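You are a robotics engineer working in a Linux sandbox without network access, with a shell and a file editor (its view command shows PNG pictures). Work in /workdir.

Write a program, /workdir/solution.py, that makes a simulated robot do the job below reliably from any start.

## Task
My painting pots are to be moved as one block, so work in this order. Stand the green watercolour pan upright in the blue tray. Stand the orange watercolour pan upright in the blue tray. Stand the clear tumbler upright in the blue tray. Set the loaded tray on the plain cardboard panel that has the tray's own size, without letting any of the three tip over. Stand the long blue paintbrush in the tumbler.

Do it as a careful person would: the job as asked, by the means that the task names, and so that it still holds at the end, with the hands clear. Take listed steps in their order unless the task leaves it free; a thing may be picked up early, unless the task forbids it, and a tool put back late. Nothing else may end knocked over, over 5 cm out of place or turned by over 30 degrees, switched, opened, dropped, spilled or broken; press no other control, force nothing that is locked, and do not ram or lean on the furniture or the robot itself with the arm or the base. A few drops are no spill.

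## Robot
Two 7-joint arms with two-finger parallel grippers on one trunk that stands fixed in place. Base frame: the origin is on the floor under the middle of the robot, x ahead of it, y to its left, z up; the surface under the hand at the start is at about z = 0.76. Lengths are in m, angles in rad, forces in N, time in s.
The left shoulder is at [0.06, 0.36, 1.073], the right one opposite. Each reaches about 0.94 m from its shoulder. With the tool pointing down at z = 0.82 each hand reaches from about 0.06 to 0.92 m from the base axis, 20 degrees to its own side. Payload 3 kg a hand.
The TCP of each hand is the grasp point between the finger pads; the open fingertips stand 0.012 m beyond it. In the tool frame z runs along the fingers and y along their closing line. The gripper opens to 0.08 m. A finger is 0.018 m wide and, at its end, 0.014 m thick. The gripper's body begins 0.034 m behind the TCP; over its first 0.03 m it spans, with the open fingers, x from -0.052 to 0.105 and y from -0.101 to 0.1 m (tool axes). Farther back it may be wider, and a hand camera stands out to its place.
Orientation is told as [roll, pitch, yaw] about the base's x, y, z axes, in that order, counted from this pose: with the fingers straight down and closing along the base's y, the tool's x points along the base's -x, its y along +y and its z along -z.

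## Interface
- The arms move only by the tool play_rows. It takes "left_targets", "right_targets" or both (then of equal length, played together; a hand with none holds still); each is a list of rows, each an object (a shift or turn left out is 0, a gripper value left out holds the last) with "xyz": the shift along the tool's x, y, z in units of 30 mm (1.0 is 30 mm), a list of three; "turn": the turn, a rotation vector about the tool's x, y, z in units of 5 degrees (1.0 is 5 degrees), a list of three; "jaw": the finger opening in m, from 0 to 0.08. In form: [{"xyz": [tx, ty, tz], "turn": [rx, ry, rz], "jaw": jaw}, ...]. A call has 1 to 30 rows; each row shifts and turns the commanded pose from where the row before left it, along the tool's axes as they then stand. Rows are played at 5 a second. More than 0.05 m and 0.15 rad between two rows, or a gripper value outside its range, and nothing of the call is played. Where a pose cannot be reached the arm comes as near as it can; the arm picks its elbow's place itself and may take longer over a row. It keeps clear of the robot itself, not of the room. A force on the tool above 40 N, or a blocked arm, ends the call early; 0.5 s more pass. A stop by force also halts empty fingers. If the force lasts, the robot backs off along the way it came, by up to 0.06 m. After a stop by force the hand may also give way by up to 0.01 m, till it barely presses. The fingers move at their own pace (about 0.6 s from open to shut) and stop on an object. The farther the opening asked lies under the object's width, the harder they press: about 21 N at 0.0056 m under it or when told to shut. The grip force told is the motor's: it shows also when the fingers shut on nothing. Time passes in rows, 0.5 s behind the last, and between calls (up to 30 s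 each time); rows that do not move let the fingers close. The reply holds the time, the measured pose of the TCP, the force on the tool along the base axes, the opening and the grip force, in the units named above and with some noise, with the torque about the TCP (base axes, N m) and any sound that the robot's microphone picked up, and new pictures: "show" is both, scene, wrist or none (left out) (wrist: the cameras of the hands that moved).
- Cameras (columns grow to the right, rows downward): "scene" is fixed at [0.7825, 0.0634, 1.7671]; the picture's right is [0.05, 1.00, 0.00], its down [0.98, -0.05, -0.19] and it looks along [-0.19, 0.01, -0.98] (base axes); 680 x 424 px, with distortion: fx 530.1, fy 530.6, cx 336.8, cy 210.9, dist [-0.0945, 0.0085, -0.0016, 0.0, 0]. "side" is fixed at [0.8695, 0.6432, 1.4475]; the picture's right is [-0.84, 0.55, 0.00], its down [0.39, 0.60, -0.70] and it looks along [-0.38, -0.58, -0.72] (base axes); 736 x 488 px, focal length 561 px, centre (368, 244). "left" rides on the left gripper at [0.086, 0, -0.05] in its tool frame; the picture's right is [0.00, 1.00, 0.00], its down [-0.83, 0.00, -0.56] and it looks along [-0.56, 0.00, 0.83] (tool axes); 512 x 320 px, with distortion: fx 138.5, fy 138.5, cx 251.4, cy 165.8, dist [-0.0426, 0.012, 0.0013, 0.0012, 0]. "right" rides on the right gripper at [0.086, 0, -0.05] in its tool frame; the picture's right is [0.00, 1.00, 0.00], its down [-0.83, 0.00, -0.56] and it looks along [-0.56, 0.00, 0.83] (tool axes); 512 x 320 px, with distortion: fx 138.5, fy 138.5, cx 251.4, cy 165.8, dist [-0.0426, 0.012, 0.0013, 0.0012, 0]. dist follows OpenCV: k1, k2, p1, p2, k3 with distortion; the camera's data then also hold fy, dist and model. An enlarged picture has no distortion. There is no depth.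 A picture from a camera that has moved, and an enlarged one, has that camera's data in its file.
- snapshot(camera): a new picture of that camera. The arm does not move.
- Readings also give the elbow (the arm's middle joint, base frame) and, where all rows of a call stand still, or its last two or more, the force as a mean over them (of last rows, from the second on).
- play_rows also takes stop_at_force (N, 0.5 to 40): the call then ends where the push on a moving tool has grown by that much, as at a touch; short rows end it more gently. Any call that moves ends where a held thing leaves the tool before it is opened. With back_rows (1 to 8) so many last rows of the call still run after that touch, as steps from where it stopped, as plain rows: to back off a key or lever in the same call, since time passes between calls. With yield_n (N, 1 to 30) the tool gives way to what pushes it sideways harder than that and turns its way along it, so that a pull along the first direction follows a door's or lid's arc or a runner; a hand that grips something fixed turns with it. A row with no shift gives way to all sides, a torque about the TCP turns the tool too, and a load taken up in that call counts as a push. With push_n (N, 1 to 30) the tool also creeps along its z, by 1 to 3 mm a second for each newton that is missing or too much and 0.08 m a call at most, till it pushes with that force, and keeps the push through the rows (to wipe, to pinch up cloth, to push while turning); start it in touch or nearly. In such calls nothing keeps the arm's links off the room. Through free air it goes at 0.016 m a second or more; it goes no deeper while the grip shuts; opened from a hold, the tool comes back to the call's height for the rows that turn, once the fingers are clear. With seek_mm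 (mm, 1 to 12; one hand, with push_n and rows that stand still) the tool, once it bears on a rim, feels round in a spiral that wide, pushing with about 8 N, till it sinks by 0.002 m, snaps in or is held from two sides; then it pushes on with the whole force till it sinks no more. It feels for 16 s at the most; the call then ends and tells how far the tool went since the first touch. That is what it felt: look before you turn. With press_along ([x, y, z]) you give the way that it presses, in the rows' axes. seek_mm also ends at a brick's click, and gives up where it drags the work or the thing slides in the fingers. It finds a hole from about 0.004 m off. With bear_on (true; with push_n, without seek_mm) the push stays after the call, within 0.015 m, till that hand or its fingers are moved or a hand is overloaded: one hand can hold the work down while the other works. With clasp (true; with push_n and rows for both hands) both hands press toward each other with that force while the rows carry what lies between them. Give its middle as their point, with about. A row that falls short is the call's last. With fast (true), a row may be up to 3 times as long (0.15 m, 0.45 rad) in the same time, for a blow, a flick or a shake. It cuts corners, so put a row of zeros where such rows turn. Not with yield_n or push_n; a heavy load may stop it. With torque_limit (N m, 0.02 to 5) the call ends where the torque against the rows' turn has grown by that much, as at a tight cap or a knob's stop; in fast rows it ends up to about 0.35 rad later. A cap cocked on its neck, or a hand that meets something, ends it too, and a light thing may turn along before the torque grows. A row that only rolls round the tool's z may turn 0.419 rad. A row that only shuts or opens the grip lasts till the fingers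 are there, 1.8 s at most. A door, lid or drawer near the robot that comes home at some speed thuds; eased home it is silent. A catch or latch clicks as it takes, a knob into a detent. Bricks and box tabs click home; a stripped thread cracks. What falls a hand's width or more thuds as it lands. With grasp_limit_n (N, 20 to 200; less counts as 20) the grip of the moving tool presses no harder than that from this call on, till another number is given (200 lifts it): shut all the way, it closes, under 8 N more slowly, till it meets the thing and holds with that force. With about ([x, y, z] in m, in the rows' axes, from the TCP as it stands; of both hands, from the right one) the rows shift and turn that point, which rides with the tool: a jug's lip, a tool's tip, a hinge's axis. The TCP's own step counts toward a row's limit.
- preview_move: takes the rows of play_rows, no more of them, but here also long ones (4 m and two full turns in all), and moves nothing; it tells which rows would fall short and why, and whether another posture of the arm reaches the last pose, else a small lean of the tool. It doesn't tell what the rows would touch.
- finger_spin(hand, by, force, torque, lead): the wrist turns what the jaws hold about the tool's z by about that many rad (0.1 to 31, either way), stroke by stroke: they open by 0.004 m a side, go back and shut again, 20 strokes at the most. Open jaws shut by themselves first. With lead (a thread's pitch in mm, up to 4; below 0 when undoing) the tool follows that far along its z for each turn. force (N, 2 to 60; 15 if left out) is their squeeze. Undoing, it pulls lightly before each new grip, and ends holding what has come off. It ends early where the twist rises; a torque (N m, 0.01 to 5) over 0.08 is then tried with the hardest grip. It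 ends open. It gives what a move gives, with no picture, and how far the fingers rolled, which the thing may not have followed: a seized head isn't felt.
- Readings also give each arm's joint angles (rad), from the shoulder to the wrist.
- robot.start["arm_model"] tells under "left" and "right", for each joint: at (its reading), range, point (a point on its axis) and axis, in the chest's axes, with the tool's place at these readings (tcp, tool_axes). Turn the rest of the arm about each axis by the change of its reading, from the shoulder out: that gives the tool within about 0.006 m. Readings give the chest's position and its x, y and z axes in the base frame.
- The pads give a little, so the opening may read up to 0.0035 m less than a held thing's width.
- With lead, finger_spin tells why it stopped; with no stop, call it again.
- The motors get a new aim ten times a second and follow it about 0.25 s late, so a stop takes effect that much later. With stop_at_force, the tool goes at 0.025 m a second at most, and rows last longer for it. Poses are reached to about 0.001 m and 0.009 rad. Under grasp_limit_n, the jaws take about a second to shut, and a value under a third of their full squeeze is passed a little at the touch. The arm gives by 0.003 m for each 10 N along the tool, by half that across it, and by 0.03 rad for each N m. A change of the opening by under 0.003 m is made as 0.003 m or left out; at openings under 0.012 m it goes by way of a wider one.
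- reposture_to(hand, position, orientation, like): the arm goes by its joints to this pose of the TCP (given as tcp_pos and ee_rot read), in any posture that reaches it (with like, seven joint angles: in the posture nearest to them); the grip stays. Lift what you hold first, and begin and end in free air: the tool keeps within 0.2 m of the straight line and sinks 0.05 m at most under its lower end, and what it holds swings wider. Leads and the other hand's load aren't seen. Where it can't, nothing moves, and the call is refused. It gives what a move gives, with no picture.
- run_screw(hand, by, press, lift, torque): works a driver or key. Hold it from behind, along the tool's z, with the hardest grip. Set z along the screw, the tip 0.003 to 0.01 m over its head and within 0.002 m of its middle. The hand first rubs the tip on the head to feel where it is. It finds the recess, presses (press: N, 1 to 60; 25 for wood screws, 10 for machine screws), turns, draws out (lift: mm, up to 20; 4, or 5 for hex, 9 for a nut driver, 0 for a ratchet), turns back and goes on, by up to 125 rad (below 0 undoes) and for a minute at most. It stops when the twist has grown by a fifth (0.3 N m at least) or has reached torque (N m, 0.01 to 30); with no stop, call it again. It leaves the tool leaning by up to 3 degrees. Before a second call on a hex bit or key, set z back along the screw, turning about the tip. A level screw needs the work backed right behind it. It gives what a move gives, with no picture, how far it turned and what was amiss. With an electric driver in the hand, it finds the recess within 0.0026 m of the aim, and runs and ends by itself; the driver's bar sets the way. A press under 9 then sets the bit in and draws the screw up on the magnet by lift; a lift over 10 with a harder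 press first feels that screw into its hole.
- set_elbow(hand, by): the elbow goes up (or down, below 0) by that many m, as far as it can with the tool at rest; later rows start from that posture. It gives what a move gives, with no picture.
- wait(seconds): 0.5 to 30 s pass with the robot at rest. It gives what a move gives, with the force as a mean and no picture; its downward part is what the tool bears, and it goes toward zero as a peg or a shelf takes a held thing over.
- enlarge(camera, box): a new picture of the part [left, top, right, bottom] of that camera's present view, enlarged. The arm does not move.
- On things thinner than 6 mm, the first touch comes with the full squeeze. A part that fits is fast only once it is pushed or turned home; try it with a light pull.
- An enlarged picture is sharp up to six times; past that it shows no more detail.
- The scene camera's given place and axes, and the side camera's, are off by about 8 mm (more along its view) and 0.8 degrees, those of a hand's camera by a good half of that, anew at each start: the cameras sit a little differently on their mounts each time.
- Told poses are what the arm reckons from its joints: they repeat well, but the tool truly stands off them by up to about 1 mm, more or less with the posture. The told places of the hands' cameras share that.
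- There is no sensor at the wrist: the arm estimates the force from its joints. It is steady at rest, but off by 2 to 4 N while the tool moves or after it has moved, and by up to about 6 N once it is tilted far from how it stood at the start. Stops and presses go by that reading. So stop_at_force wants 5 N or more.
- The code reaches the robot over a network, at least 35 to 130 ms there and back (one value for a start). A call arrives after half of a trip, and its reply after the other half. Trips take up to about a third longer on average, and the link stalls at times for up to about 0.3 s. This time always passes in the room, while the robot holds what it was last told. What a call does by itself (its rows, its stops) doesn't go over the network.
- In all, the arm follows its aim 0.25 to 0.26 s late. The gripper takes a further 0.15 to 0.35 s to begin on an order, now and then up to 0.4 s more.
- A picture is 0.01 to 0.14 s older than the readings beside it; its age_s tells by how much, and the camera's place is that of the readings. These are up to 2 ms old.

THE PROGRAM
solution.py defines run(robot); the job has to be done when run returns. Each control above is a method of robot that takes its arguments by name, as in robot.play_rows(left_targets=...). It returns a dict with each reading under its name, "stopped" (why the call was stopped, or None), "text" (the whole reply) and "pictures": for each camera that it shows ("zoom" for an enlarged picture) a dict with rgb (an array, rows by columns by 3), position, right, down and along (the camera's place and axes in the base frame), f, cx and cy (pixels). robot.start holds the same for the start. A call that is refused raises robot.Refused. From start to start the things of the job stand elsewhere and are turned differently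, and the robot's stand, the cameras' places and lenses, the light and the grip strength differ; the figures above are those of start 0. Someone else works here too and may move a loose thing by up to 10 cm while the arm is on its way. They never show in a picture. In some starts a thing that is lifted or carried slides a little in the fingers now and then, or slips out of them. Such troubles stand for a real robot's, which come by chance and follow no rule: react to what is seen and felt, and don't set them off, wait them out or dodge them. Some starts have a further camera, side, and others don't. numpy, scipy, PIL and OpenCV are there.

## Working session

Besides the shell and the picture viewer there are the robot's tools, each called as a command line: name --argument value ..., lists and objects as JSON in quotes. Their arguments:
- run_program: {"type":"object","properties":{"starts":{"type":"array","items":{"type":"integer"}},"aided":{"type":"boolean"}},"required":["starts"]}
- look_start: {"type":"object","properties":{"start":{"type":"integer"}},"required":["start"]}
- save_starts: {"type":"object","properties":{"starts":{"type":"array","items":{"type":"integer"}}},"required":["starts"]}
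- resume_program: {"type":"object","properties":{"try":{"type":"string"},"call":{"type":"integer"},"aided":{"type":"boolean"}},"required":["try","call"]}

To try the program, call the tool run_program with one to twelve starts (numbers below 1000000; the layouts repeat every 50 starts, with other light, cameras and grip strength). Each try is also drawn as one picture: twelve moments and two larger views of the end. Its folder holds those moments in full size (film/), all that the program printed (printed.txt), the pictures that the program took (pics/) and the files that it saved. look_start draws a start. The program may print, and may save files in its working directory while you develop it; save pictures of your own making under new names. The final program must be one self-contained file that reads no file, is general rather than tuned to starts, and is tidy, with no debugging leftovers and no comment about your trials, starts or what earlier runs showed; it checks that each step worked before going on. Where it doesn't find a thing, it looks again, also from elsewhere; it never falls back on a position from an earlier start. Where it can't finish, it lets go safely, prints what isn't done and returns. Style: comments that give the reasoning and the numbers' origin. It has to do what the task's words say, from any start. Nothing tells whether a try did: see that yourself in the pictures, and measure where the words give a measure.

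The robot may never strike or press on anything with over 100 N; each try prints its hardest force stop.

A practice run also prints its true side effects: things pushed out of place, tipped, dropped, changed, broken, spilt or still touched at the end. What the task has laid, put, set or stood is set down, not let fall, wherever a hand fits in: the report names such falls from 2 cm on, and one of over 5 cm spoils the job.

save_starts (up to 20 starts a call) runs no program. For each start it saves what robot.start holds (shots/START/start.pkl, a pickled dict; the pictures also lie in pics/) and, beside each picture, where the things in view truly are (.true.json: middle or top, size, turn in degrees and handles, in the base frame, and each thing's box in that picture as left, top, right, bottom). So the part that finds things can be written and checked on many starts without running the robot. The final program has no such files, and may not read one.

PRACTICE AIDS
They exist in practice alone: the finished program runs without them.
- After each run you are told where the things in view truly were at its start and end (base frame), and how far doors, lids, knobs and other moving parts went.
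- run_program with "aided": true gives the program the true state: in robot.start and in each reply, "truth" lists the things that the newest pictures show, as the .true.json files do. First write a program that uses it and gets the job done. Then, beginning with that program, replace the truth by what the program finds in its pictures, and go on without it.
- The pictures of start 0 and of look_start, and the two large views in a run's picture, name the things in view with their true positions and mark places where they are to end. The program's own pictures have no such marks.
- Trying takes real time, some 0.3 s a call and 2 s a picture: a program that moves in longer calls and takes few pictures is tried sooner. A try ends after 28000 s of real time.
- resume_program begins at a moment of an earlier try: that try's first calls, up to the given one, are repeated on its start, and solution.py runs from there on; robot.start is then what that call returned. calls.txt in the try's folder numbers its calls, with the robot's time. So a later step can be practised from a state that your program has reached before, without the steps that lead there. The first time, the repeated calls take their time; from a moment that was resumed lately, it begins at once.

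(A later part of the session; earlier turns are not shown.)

View /workdir/runs/017_start109/film.png

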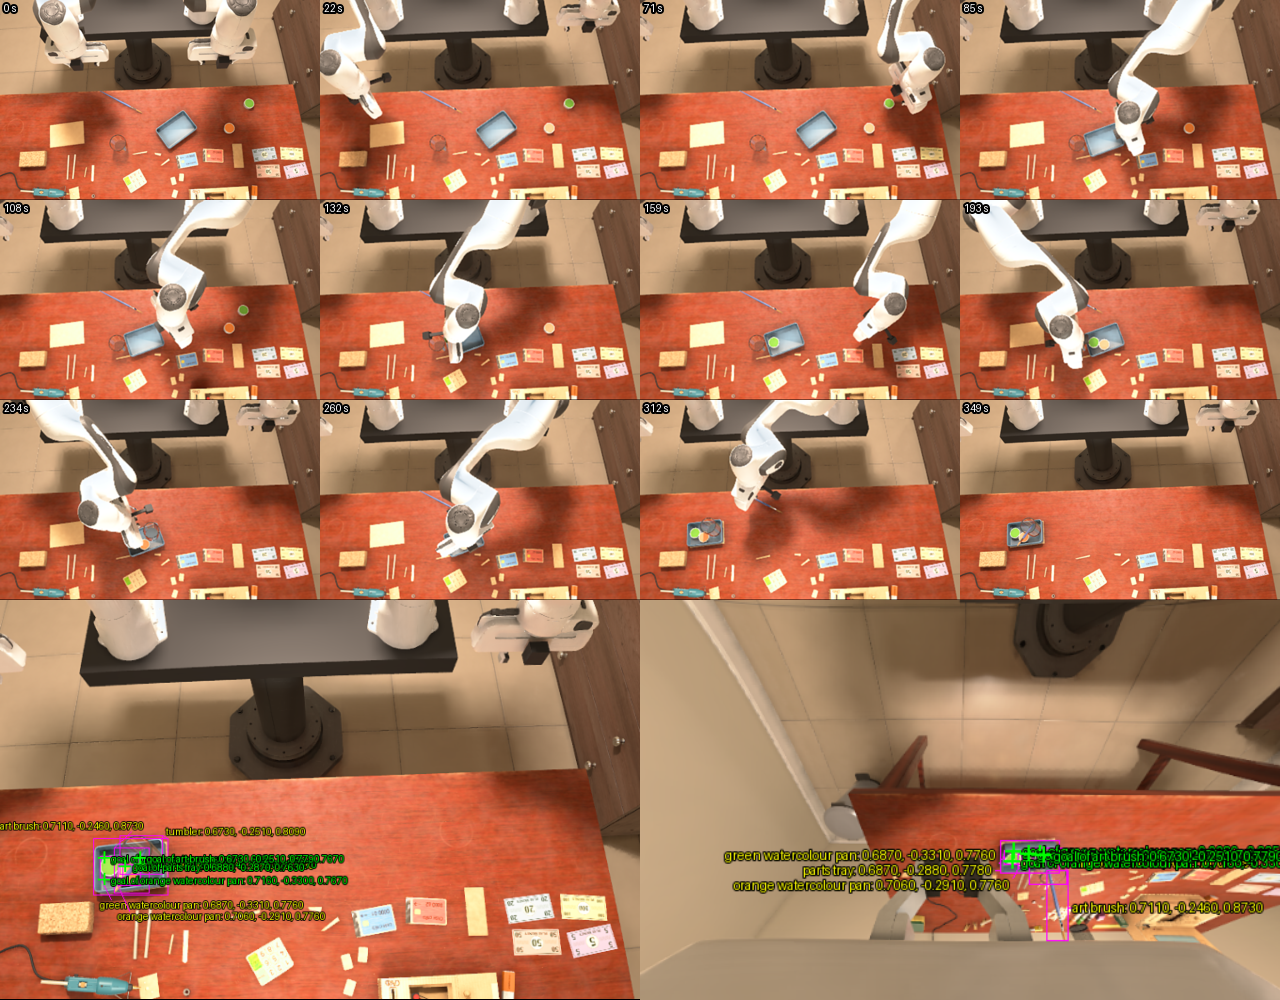

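```bash
cd /workdir; ls; wc -l src/*; cat src/00_head.py src/05_geometry.py
```

```text
bak
dev
pics
runs
shots
solution.py
src
start0
   44 src/00_head.py
   59 src/05_geometry.py
  163 src/10_camera.py
  325 src/20_vision.py
  473 src/30_model.py
  135 src/40_robot.py
  560 src/50_job.py
 1759 total
"""Loads two watercolour pans and a tumbler into the tray, sets the tray on its panel and stands
the paintbrush in the tumbler.

The program first finds its cameras' mounting errors from the table's grain. It then repeats one
cycle: work out from what it has seen which step is the first one not done, plan that step against
a model of the arms' reach and the hands' shape, look closely, act, and look again. A thing that
was moved or has slipped is therefore handled like any other: it is found anew and the step redone.
"""
import collections
import functools
import itertools
import operator

import cv2
import numpy as np
from scipy.optimize import least_squares, minimize
from scipy.spatial import cKDTree
from scipy.spatial.transform import Rotation

# Lengths are in m, angles in rad and forces in N.
HANDS = ("left", "right")
TABLE_Z = 0.76
TRAVEL_Z = 0.90                              # of the TCP: the fingertips pass 35 mm over the tumbler
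WORK_AREA = ((0.36, 0.92), (-0.70, 0.70))    # x and y of the table as far as the arms reach
PIXEL_OFFSET = -0.5                          # cx and cy count from a pixel's corner, OpenCV from its middle

# The things' measured sizes.
PAN_RADIUS, PAN_HEIGHT = 0.022, 0.018
TUMBLER_RADIUS, TUMBLER_FOOT_RADIUS, TUMBLER_HEIGHT, TUMBLER_FLOOR = 0.0325, 0.030, 0.085, 0.012
TRAY_HALF, TRAY_HEIGHT, TRAY_FLOOR, TRAY_WALL = (0.075, 0.05), 0.03, 0.004, 0.003
PANEL_HEIGHT = 0.003                         # its length and width are the tray's
BRUSH_HALF, BRUSH_RADIUS = 0.1125, 0.005

PANS = ("green pan", "orange pan")
POTS = PANS + ("tumbler",)                   # in the order of loading
THINGS = POTS + ("tray", "panel", "brush")
UP = np.array([0.0, 0.0, 1.0])
cost_of = operator.itemgetter(0)             # options are tuples that begin with their cost


class Trouble(Exception):
    """A step didn't go as planned. The job lets go safely, looks again and plans anew."""


# ----------------------------------------------------------------------------------------------
# Geometry
# ----------------------------------------------------------------------------------------------

class Pose:
    """A place and the axes (as columns) of a frame."""

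    def __init__(self, pos, axes):
        self.pos = np.array(pos, float)
        self.axes = np.array(axes, float)

    @classmethod
    def level(cls, pos, yaw):
        return cls(pos, about_z(yaw))

    def __call__(self, points):
        return self.pos + np.asarray(points, float) @ self.axes.T

    def __matmul__(self, other):
        return Pose(self(other.pos), self.axes @ other.axes)

    def inverse(self):
        return Pose(-self.pos @ self.axes, self.axes.T)

    def shifted(self, by):
        return Pose(self.pos + by, self.axes)

    @property
    def yaw(self):
        return np.arctan2(self.axes[1, 0], self.axes[0, 0])

    @property
    def tilt(self):
        return np.arccos(np.clip(self.axes[2, 2], -1, 1))


def about_z(angle):
    c, s = np.cos(angle), np.sin(angle)
    return np.array([[c, -s, 0], [s, c, 0], [0, 0, 1]])


def about_y(angle):
    c, s = np.cos(angle), np.sin(angle)
    return np.array([[c, 0, s], [0, 1, 0], [-s, 0, c]])


def unit(vectors):
    return vectors / np.maximum(np.linalg.norm(vectors, axis=-1, keepdims=True), 1e-12)


def wrap(angle, period=2 * np.pi):
    return (angle + period / 2) % period - period / 2


def box_distance(points, half, corner=0.0):
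    """Signed distance of points from a centred box (in 2 or 3 dimensions) with rounded corners."""
    beyond = np.abs(points) - (np.asarray(half) - corner)
    return np.linalg.norm(np.maximum(beyond, 0), axis=-1) + np.minimum(beyond.max(-1), 0) - corner
```

```bash
cd /workdir; cat src/50_job.py
```

```text
# ----------------------------------------------------------------------------------------------
# The job
# ----------------------------------------------------------------------------------------------

PARKED = {hand: Grip([0.38, 0.5 * SIDE[hand], 1.05], 0.0) for hand in HANDS}
FINE = (0.006, 0.003, 0.002, 0.002)    # how far a fit looks for edges when the pose is nearly known
NEAR, FAR = 0.015, 0.12                # how far off a thing is looked for: by my error, or if moved
MOVED = 0.005                          # a thing that is off by more than this calls for a new plan
MOST_TRIES = 8                         # at any one step
ON_PANEL = 0.008                       # the tray's corners may be that far off the panel's


def attempt(action, *arguments):
    """Whether the action went through without trouble."""
    try:
        action(*arguments)
        return True
    except Trouble as trouble:
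        print("Trouble:", trouble)
        return False


def survey_grips(hand):
    """Three views of that hand's half of the table, turned so as to tell the mounting errors apart."""
    return [Grip([x, y * SIDE[hand], z], yaw * SIDE[hand])
            for x, y, z, yaw in ((0.6, 0.28, 0.97, 1.0), (0.66, 0.22, 0.93, -0.4), (0.6, 0.16, 0.97, -1.8))]


def around(pose, reach):
    return [(middle - reach, middle + reach) for middle in pose.pos[:2]]


def displacement(name, before, after):
    """How far the outline of a thing has moved."""
    period = SHAPES[name].period
    turn = wrap(after.yaw - before.yaw, period) if period else 0.0
    return np.linalg.norm(after.pos - before.pos) + abs(turn) * 0.08


class Watcher:
    """Keeps track of where the things are, and takes the empty hands about to look."""

    def __init__(self, robot):
        self.things = {}         # the pose of each thing whose place is known
        self.last_seen = {}      # and the last pose of each that has to be looked for
        self.arms = Arms(robot)
        self.eyes = Eyes(self.arms, self.things)
        self.floor = grid(*WORK_AREA, TABLE_Z, 0.005)
        self.bare = None         # which cells of that grid were seen as bare table
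        self.clutter = np.empty((0, 3))

    def travel(self, hand, goal, jaw=None):
        """Brings an empty hand to a grip over the table, with the other hand out of the way."""
        self.park(*(other for other in HANDS if other != hand))
        self.fly(hand, goal, jaw)

    def park(self, *hands):
        for hand in hands:
            if self.arms.miss(hand, PARKED[hand]) > 0.03:
                self.fly(hand, PARKED[hand])

    def fly(self, hand, goal, jaw=None):
        height = max(TRAVEL_Z, cloud(self.things)[:, 2].max(initial=0) + 0.045)
        self.arms.go(hand, [self.arms.grip(hand).raised_to(height), goal.raised_to(height), goal], jaw=jaw)

    def survey(self):
        views = list(self.eyes.first.values())
        for hand in HANDS:
            for grip in survey_grips(hand):
                self.travel(hand, grip)
                views.append(self.eyes.snapshot(hand))
        agreeing = calibrate(views, self.eyes.mounts)
        # Of the some 2000 patches of grain that a hand's views share with others, most should agree.
        if min(agreeing[hand] for hand in HANDS) < 300:
            raise Trouble("the cameras don't agree on the table's grain")
        for name in THINGS:
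            best = NO_FIT
            for view in views[::-1]:
                if best.share < 0.9:
                    best = max(best, detect(view, SHAPES[name], TABLE_Z), key=share_of)
            if best.pose:
                self.things[name] = best.pose
        self.map_table(views)

    def map_table(self, views):
        """Table is bare where any view shows it so: the arms hide some of it from each."""
        def seen_through(points):
            clear = np.zeros(points.shape[:2], bool)
            for view in views:
                table, shown = view.sample(colour_map(view, "table"), points)
                clear |= shown & (table > 0.5) & (unit(view.pos - points)[..., 2] > 0.4)
            for name, pose in self.things.items():
                half = np.abs(SURFACES["tray" if name == "panel" else name][:, :2]).max(0)
                clear |= box_distance(pose.inverse()(points)[..., :2], half) < 0.006
            return cv2.morphologyEx(clear.astype(np.uint8), cv2.MORPH_OPEN, np.ones((3, 3), np.uint8))

        self.bare = seen_through(self.floor)
        top = cv2.fillConvexPoly(np.zeros_like(self.bare), cv2.convexHull(cv2.findNonZero(self.bare)), 1)
        # What no view sees through at 0.02 m up counts as 0.03 m high, like the sanding block.
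        tall = cv2.erode(top, np.ones((9, 9), np.uint8)) > (self.bare | seen_through(self.floor + 0.02 * UP))
        self.clutter = self.floor[tall] + 0.03 * UP

    def grounded(self, name, pose):
        """The thing upright at this place, on whatever lies there."""
        tray, panel = self.things.get("tray"), self.things.get("panel")
        z = TABLE_Z
        if name in POTS and tray and lies_in(tray, pose, radius_of(name)):
            z = tray.pos[2] + TRAY_FLOOR
        elif name != "panel" and panel and box_distance(panel.inverse()(pose.pos)[:2], TRAY_HALF) < 0:
            z += PANEL_HEIGHT
        return Pose.level([*pose.pos[:2], z], pose.yaw)

    def put(self, name, pose):
        self.things.update(after_move(self.things, name, pose))

    def note(self, name, pose):
        """Takes over a newly measured pose. If the tray has moved, what stands in it has gone along."""
        if name in self.things:
            period, yaw = SHAPES[name].period, self.things[name].yaw
            pose = Pose.level(pose.pos, yaw + (wrap(pose.yaw - yaw, period) if period else 0.0))
            if displacement(name, self.things[name], pose) > 0.002:
                self.put(name, pose)
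        self.things[name] = pose

    def sight(self, camera, name, pose, reach):
        """The thing's pose, if an enlarged picture shows it within `reach` of the given one."""
        shape = SHAPES[name]
        view = self.eyes.zoom_on(camera, name, pose, reach)
        if view is None:
            return None
        # Nearly the whole outline in its place is proof enough, even where glare has taken the colour.
        best = fit(view, shape, pose, FINE)
        if best.share < 0.85:
            if best.share < (0.5 if best.firm else 0.7) or not shape.has_colour(view, best.pose):
                best = NO_FIT
            best = max(best, detect(view, shape, pose.pos[2], around(pose, reach)), key=share_of)
        return best.pose and fit(view, shape, self.grounded(name, best.pose), FINE[1:]).pose

    def look(self, camera, name, pose=None, ignoring=0.0):
        """Looks for a thing where it should be, then as far around as someone may have moved it.
        Notes its pose, unless that has changed by less than `ignoring`. Returns whether it was seen."""
        pose = pose or self.things[name]
        found = self.sight(camera, name, pose, NEAR)
        if found is None:
            found = self.sight(camera, name, pose, FAR)
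            found = found and self.sight(camera, name, found, NEAR)
        if found and displacement(name, pose, found) >= ignoring:
            self.note(name, found)
        return found is not None

    def confirm(self, camera, *names):
        """Measures things that have to be in this camera's sight; one that isn't is searched for later."""
        for name in names:
            if not self.look(camera, name):
                self.lose(name)

    def lose(self, name):
        self.last_seen[name] = self.things.pop(name)
        raise Trouble(f"the {name} isn't where it should be")

    def check_neighbours(self, hand, name, spot):
        """Makes sure of whatever could be in the hand's way at that spot, had it been moved by 0.1 m.
        Seen from the side their places are rough, so only a clear change counts."""
        others = [other for other in ("tray", "brush") + POTS
                  if other != name and other not in contents(self.things)
                  and np.linalg.norm(self.things[other].pos[:2] - spot[:2])
                  < (0.26 if other == "tumbler" else 0.14 + SHAPES[other].size)]
        view = self.eyes.snapshot(hand) if others else None
        for other in others:
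            if fit(view, SHAPES[other], self.things[other], FINE).share < 0.6:
                self.look(hand, other, ignoring=0.012)

    def vantages(self, pose, offsets):
        """Takes a hand's camera over a place, each time from another side, with the TCP that far
        beyond the place. Yields the hand."""
        tried = []
        for offset in offsets:
            views = [Grip([*pose.pos[:2], TRAVEL_Z + 0.04] + about_z(yaw) @ [offset, 0, 0], yaw, tilt)
                     for tilt in (0.0, -0.4) for yaw in np.radians(np.arange(0, 360, 30))
                     if all(abs(wrap(yaw - other)) > 1.5 for other in tried)]
            options = [(effort + 0.2 * abs(grip.yaw - self.arms.grip(hand).yaw) + 5 * abs(grip.tilt), hand, grip)
                       for hand in HANDS for view in views for effort, grip in windings(hand, view)]
            if options:
                _, hand, grip = min(options, key=cost_of)
                self.travel(hand, grip)
                tried.append(grip.yaw)
                yield hand

    def inspect(self, name, pose):
        """Looks for a thing from above that place; against glare and whatever hides it, from two sides."""
        return any(self.look(hand, name, pose) for hand in self.vantages(pose, (0.04, -0.01)))

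    def examine(self, name):
        if not self.inspect(name, self.things[name]):
            self.lose(name)

    def overviews(self):
        """Ever more pictures of the table: first the fixed cameras', in enlarged parts, then the hands'."""
        self.park(*HANDS)
        for camera, y in itertools.product(self.eyes.fixed, (-0.15, 0.15, -0.42, 0.42)):
            view = self.eyes.zoom(camera, grid((0.42, 0.85), (y - 0.2, y + 0.21), TABLE_Z + 0.04, 0.05).reshape(-1, 3))
            if view:
                yield view
        for hand, y, x in itertools.product(HANDS, (0.07, 0.28, 0.49), (0.54, 0.7)):
            self.travel(hand, Grip([x, y * SIDE[hand], 0.95], 0.0))
            yield self.eyes.snapshot(hand)

    def search(self, name):
        """Looks where the thing was last, then all over the table."""
        if name in self.last_seen and self.inspect(name, self.last_seen.pop(name)):
            return
        for view in self.overviews():
            pose = detect(view, SHAPES[name], TABLE_Z).pose
            if pose and self.inspect(name, pose):
                return
        raise Trouble(f"the {name} is nowhere to be seen")


class Hold:
    """A thing in a hand. `pose` is its pose in the tool's frame, `origin` where it was taken."""

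    def __init__(self, name, hand, pick, origin):
        self.name, self.hand, self.pick, self.origin = name, hand, pick, origin
        self.pose = pick.pose.inverse() @ origin
        self.looks = None    # how the hand's camera saw it at first; only changes from that count

    def grip_for(self, goal, yaw):
        return Grip.nearest(goal @ self.pose.inverse(), yaw)


class Handler(Watcher):
    """Takes, carries and sets down one thing at a time."""

    def __init__(self, robot):
        super().__init__(robot)
        self.holding = None
        self.trying, self.failed = [], []    # grips that are being tried, and those that went wrong
        self.doubts = collections.Counter()  # how often a held thing couldn't be made out

    def choose(self, name, ways):
        """The best of the transfers that isn't like one that went wrong."""
        def cost(way):
            return way.cost + 3 * sum(np.linalg.norm(grip.pos - bad.pos) < 0.015 and abs(grip.yaw - bad.yaw) < 0.4
                                      for bad in self.failed for grip in (way.pick, way.place))

        if not ways:
            raise Trouble(f"no hand can move the {name} from where it is")
        return min(ways, key=cost)

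    def take(self, name, goals):
        """Picks a way to bring a thing to one of `goals()`, grasps it and lifts it. Returns that way."""
        for _ in range(5):
            planned = dict(self.things)
            way = self.choose(name, transfers(name, self.things, goals()))
            hand, self.trying = way.hand, [way.pick]
            self.travel(hand, way.pick.raised_to(TRAVEL_Z + 0.02 * (name == "tumbler")), opening_for(name, self.things))
            self.confirm(hand, name)
            self.check_neighbours(hand, name, way.pick.pos)
            if any(displacement(each, planned[each], self.things[each]) > MOVED for each in planned):
                continue
            pick = Grip.nearest(self.things[name] @ planned[name].inverse() @ way.pick.pose, way.pick.yaw)
            if not self.arms.can_follow(hand, [pick, *route(pick, way.place, way.goal)]):
                self.failed += [way.pick, way.place]
                continue
            # The fingertips halt above the thing for a last look, as it may be moved till the end.
            top = self.things[name](SURFACES[name])[:, 2].max()
            self.arms.go(hand, [pick.raised_to(top + 0.03)], STEADY, touch=TOUCH_N, within=0.001)
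            seen = self.sight(hand, name, self.things[name], NEAR)
            if seen is None or displacement(name, self.things[name], seen) > MOVED:
                self.failed += [way.pick] * (seen is None)
                continue
            self.arms.go(hand, [pick], GENTLE, touch=TOUCH_N, within=0.0015)
            self.holding = Hold(name, hand, pick, self.things[name])
            self.arms.set_jaw(hand, 0.0)
            if not self.in_fingers():
                raise Trouble(f"the fingers missed the {name}")
            self.check_hold()
            self.follow([pick.shifted(carry_lift(name) * UP)], GENTLE)
            return way
        raise Trouble(f"the {name} keeps moving or can't be reached")

    def in_fingers(self):
        least, most = jaws(self.holding.name)[2]
        return least < self.arms.gap(self.holding.hand) < most

    def follow_hand(self):
        self.put(self.holding.name, self.arms.tool(self.holding.hand) @ self.holding.pose)

    def slipped(self, how):
        self.trying = []    # that's no fault of the grip
        raise Trouble(f"the {self.holding.name} has {how}")

    def check_hold(self):
        """Makes sure that the thing still is in the fingers. Returns whether it has slid a little,
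        which is noted; a thing that has slid far has to be set down and taken anew."""
        self.follow_hand()
        if not self.in_fingers():
            self.slipped("left the fingers")
        return self.check_brush() if self.holding.name == "brush" else self.check_outline()

    def check_outline(self):
        hold, tool = self.holding, self.arms.tool(self.holding.hand)
        shape = SHAPES[hold.name]
        view = self.eyes.zoom_on(hold.hand, hold.name, self.things[hold.name], 0.015) or self.eyes.snapshot(hold.hand)
        if unit(view.pos - self.things[hold.name](shape.level * UP))[2] < 0.15:
            return False    # an outline seen edge-on tells nothing
        pivoting = [0, 0, 0, *tool.axes[:, 1]]
        if hold.looks is None:
            seen = fit(view, shape, self.things[hold.name], (0.004, 0.002, 0.002), [*np.eye(6)[:3], pivoting], tool.pos)
            hold.looks = seen._replace(pose=tool.inverse() @ seen.pose)
            return False

        def refit(sink, turn, reaches):
            """Between flat pads a thing can only sink and turn about the closing line."""
            guess = (tool @ Pose([0, 0, 0], about_y(turn)) @ hold.looks.pose).shifted(-sink * UP)
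            return fit(view, shape, guess, reaches, [np.eye(6)[2], pivoting], tool.pos)

        best = refit(0, 0, FINE[1:])
        if best.share < 0.85 * hold.looks.share:
            # Half an outline fits many poses, so another one has to explain clearly more.
            other = max((refit(sink, turn, FINE) for sink in (0, 0.006, 0.012) for turn in (-0.15, 0, 0.15)),
                        key=share_of)
            best = other if other.share > best.share + 0.18 else best
        if best.share < 0.4 * hold.looks.share or hold.looks.share < 0.5:
            # If it keeps being out of sight while the fingers feel it, the light is to blame.
            self.doubts[hold.name] += 1
            if self.doubts[hold.name] <= 2 and hold.looks.share >= 0.5:
                self.slipped("slid out of sight")
            return False
        slide = tool.inverse() @ best.pose @ hold.looks.pose.inverse()
        sunk, turned = np.linalg.norm(slide.pos), slide.tilt
        # With nothing sliding, the fit wanders by up to 3 mm and 2 degrees.
        if sunk < 0.004 and turned < 0.06:
            return False
        hold.pose, hold.looks = slide @ hold.pose, hold.looks._replace(pose=slide @ hold.looks.pose)
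        self.follow_hand()
        if sunk > 0.007 or turned > 0.2:
            self.slipped("slid far")
        return True

    def check_brush(self):
        """Sliding down and dipping its tail both move the ferrule's border toward the fingers."""
        hold, shape = self.holding, SHAPES["brush"]
        if hold.pose.axes[0, 0] < 0:
            return False    # with its tail toward the camera it is only being turned on the table
        brush = self.things["brush"]
        view = self.eyes.zoom(hold.hand, brush(shape.on_axis(shape.ferrule + np.array([-0.03, 0.03]))))
        offset, sharpness = shape.border(view, brush)
        if hold.looks is None:
            # It still lies on the table, so this tells where along it the fingers are.
            hold.looks = sharpness > shape.contrast and abs(offset) < 0.01
            if hold.looks:
                hold.pose = hold.pose @ Pose.level([offset, 0, 0], 0)
        elif hold.looks and abs(offset) > 0.0055:
            # That may be a turn by 10 degrees, which would take the tip near the tumbler's rim.
            self.slipped("slid")
        return False

    def follow(self, way, pace):
        """Carries the held thing through these grips. Returns whether it has slid a little."""
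        try:
            self.arms.go(self.holding.hand, way, pace, within=0.001)
        finally:
            slid = self.check_hold()
        return slid

    def way_to(self, end):
        hold = self.holding
        start = self.arms.grip(hold.hand)
        if hold.name != "brush":
            start = Grip(start.pos, start.yaw, end.tilt)    # sets it level again if it has slid
        return carrying_way(hold.name, self.things, self.clutter, hold.pose, start, end)

    def carry(self, goal, yaw):
        """Brings the held thing over its goal. The loaded tray goes slowly, and is checked on the way."""
        tray = self.holding.name == "tray"
        for _ in range(16):
            end = self.holding.grip_for(goal, yaw)
            self.trying = [end]
            way = self.way_to(end)
            part = way[:14] if tray and len(way) > 18 else way
            if not self.follow(part, GENTLE if tray else STEADY) and len(part) == len(way):
                return
        self.slipped("kept sliding")

    def set_down(self, goal, yaw):
        """Lowers the held thing till it touches or is there, lets go and backs off."""
        name, hand = self.holding.name, self.holding.hand
        place = self.holding.grip_for(goal, yaw)
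        self.arms.go(hand, [place.at_height(self.arms.tool(hand).pos[2])], GENTLE, within=0.001)
        # A false stop, by the force reading's drift, in the first part is made up by the second.
        self.arms.move(hand, [place.shifted(0.008 * UP)], GENTLE, touch=TOUCH_N)
        if self.in_fingers():
            self.arms.move(hand, [place], CREEPING, touch=TOUCH_N)
        self.follow_hand()
        if not self.in_fingers():
            self.slipped("left the fingers")
        if self.arms.tool(hand).pos[2] > place.pos[2] + 0.007:
            raise Trouble(f"the {name} met something on its way down")
        self.release()

    def release(self):
        name, hand = self.holding.name, self.holding.hand
        self.put(name, self.grounded(name, self.things[name]))
        self.arms.set_jaw(hand, opening_for(name, self.things))
        self.holding, self.trying = None, []
        self.arms.go(hand, [self.arms.grip(hand).raised_to(TRAVEL_Z + 0.03)], STEADY)

    def put_back(self):
        """Sets the held thing down by touch where it was taken; the tray right here if there's room."""
        hold, arms = self.holding, self.arms
        here = self.grounded(hold.name, self.things[hold.name])
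        others = np.vstack([cloud(self.things, with_load(hold.name, self.things)), self.clutter])
        if hold.name == "tray" and box_distance(here.inverse()(others)[:, :2], TRAY_HALF).min() > 0.005:
            end = hold.grip_for(here, arms.grip(hold.hand).yaw)
        else:
            end = hold.grip_for(hold.origin, hold.pick.yaw)
        if displacement(hold.name, here, end.pose @ hold.pose) > 0.01:
            # It may hang lower than it was seen to.
            arms.move(hold.hand, [grip.shifted(0.012 * UP) for grip in self.way_to(end)], GENTLE)
        if self.in_fingers():
            arms.move(hold.hand, [end], GENTLE, touch=TOUCH_N)
        self.follow_hand()

    def recover(self):
        """After a trouble: lets go safely of what is held, which then has to be looked for."""
        self.failed += self.trying
        self.trying = []
        if self.holding:
            name = self.holding.name
            if self.in_fingers():
                attempt(self.put_back)
            attempt(self.release)
            for each in with_load(name, self.things):
                self.last_seen[each] = self.things.pop(each)


class Job(Handler):
    def load(self):
        """Stands the next pot in the tray, in the place that the best plan for all of them gives it.
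        Pots that have come to stand in the way of the others are placed anew."""
        inside = contents(self.things)
        for count in range(min(len(inside), len(POTS) - 1), -1, -1):
            for staying in itertools.combinations(inside, count):
                slots = loading_plan(self.things, staying)[1]
                if slots:
                    pot = next(pot for pot in POTS if pot not in staying)
                    return self.stand_pot(pot, slots[pot])
        return self.relocate("tray", lambda things: loading_plan(things, inside)[0])

    def stand_pot(self, pot, slot):
        if not contents(self.things):
            self.examine("tray")
        way = self.take(pot, lambda: [slot_pose(self.things["tray"], slot)])
        goal = self.carry_to_target(way, "tray")
        self.set_down(goal, way.place.yaw)
        self.confirm(way.hand, "tray", pot)

    def carry_to_target(self, way, target, offset=np.zeros(3)):
        """Carries the held thing over its goal, or that far off, and measures the thing that it is to
        stand in from there. Returns the goal as it then is."""
        goal = way.goal
        for _ in range(4):
            before = self.things[target]
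            self.carry(goal.shifted(offset), way.place.yaw)
            self.confirm(way.hand, target)
            goal = self.things[target] @ before.inverse() @ goal
            if displacement(target, before, self.things[target]) < MOVED:
                return goal
        raise Trouble(f"the {target} doesn't stay in one place")

    def move_tray(self):
        self.examine("panel")
        if not transfers("tray", self.things, panel_goals(self.things["panel"])):
            return self.load()
        way = self.take("tray", lambda: panel_goals(self.things["panel"]))
        self.carry(way.goal, way.place.yaw)
        self.set_down(way.goal, way.place.yaw)
        self.confirm(way.hand, "tray", *POTS)
        # The tray covers the panel, so this finds it only if it has been moved meanwhile.
        self.look(way.hand, "panel", ignoring=ON_PANEL)

    def stand_brush(self):
        def cost(things):
            return least_cost(transfers("brush", things, brush_goals(things["tumbler"])))

        if cost(self.things) == np.inf:
            return self.relocate("brush", cost)
        way = self.take("brush", lambda: brush_goals(self.things["tumbler"]))
        hand, (short, over, inside) = way.hand, brush_approach(way.goal)
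        place = self.holding.grip_for(self.carry_to_target(way, "tumbler", short), way.place.yaw)
        self.follow([place.shifted(over)], STEADY)
        stopped = self.arms.move(hand, [place.shifted(inside), place], GENTLE, touch=TOUCH_N)
        self.follow_hand()
        if stopped and self.arms.miss(hand, place) > 0.012:
            self.arms.move(hand, [place.shifted(inside), place.shifted(over)], GENTLE)
            self.follow_hand()
            raise Trouble("the brush met something on its way into the tumbler")
        self.arms.set_jaw(hand, 0.04)
        self.holding, self.trying = None, []
        self.arms.go(hand, [place.backed(0.08)], STEADY)
        self.confirm_standing(hand, place.yaw + np.pi)
        self.confirm(hand, "tumbler")

    def confirm_standing(self, camera, direction):
        """Looks for the brush where it is if it leans in the tumbler, about that way."""
        shape, tumbler = SHAPES["brush"], self.things["tumbler"]
        poses = [standing_brush(tumbler, direction + turn, *BRUSH_AT_REST) for turn in np.radians(np.arange(-90, 91, 4))]
        view = self.eyes.zoom(camera, np.vstack([pose(shape.on_axis([-0.05, 0.06])) for pose in poses]))
        best = max((fit(view, shape, pose, FINE[1:], np.eye(6)[[2, 5]], tumbler.pos) for pose in poses), key=share_of)
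        if best.share < 0.45:
            self.put("brush", self.grounded("brush", self.things["brush"]))
            self.lose("brush")
        self.put("brush", best.pose)

    def relocate(self, name, cost_after):
        """Sets a thing on a free spot of the table: of the first few from which the job can go on, the best."""
        totals = ((total, spot) for spot in free_spots(name, self.things, self.floor, self.bare)[:80]
                  if (total := least_cost(transfers(name, self.things, [spot]))) < np.inf
                  and (total := total + cost_after(after_move(self.things, name, spot))) < np.inf)
        _, goal = min(itertools.islice(totals, 8), key=cost_of, default=(np.inf, None))
        if goal is None:
            raise Trouble(f"there's no spot for the {name} from which the job can go on")
        way = self.take(name, lambda: [goal])
        self.carry(way.goal, way.place.yaw)
        self.set_down(way.goal, way.place.yaw)
        self.confirm(way.hand, *with_load(name, self.things))

    def open_steps(self):
        """The steps that aren't done, in their order, each as (what it is, how to do it)."""
        things = self.things
        steps = [("surveying the table", self.survey)] if self.bare is None else []
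        steps += [(f"finding the {name}", functools.partial(self.search, name))
                  for name in ("panel", "tray") + POTS + ("brush",) if name not in things]
        steps += [(f"standing the {pot} in the tray", self.load) for pot in POTS if pot not in contents(things)]
        if not {"tray", "panel"} <= things.keys() or displacement(
                "tray", panel_goals(things["panel"])[0], things["tray"]) > ON_PANEL:
            steps.append(("setting the tray on the panel", self.move_tray))
        if "brush" not in things or not is_standing(things["brush"]):
            steps.append(("standing the brush in the tumbler", self.stand_brush))
        return steps

    def run(self):
        tries = collections.Counter()
        while steps := self.open_steps():
            step, action = steps[0]
            tries[step] += 1
            if tries[step] > MOST_TRIES:
                break
            print("Now", step)
            if not attempt(action):
                self.recover()
                if step.startswith("finding"):
                    tries[step] += 3
        attempt(self.park, *HANDS)
        print("Not done: " + ", ".join(step for step, _ in steps) if steps else "Done.")


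def run(robot):
    Job(robot).run()
```

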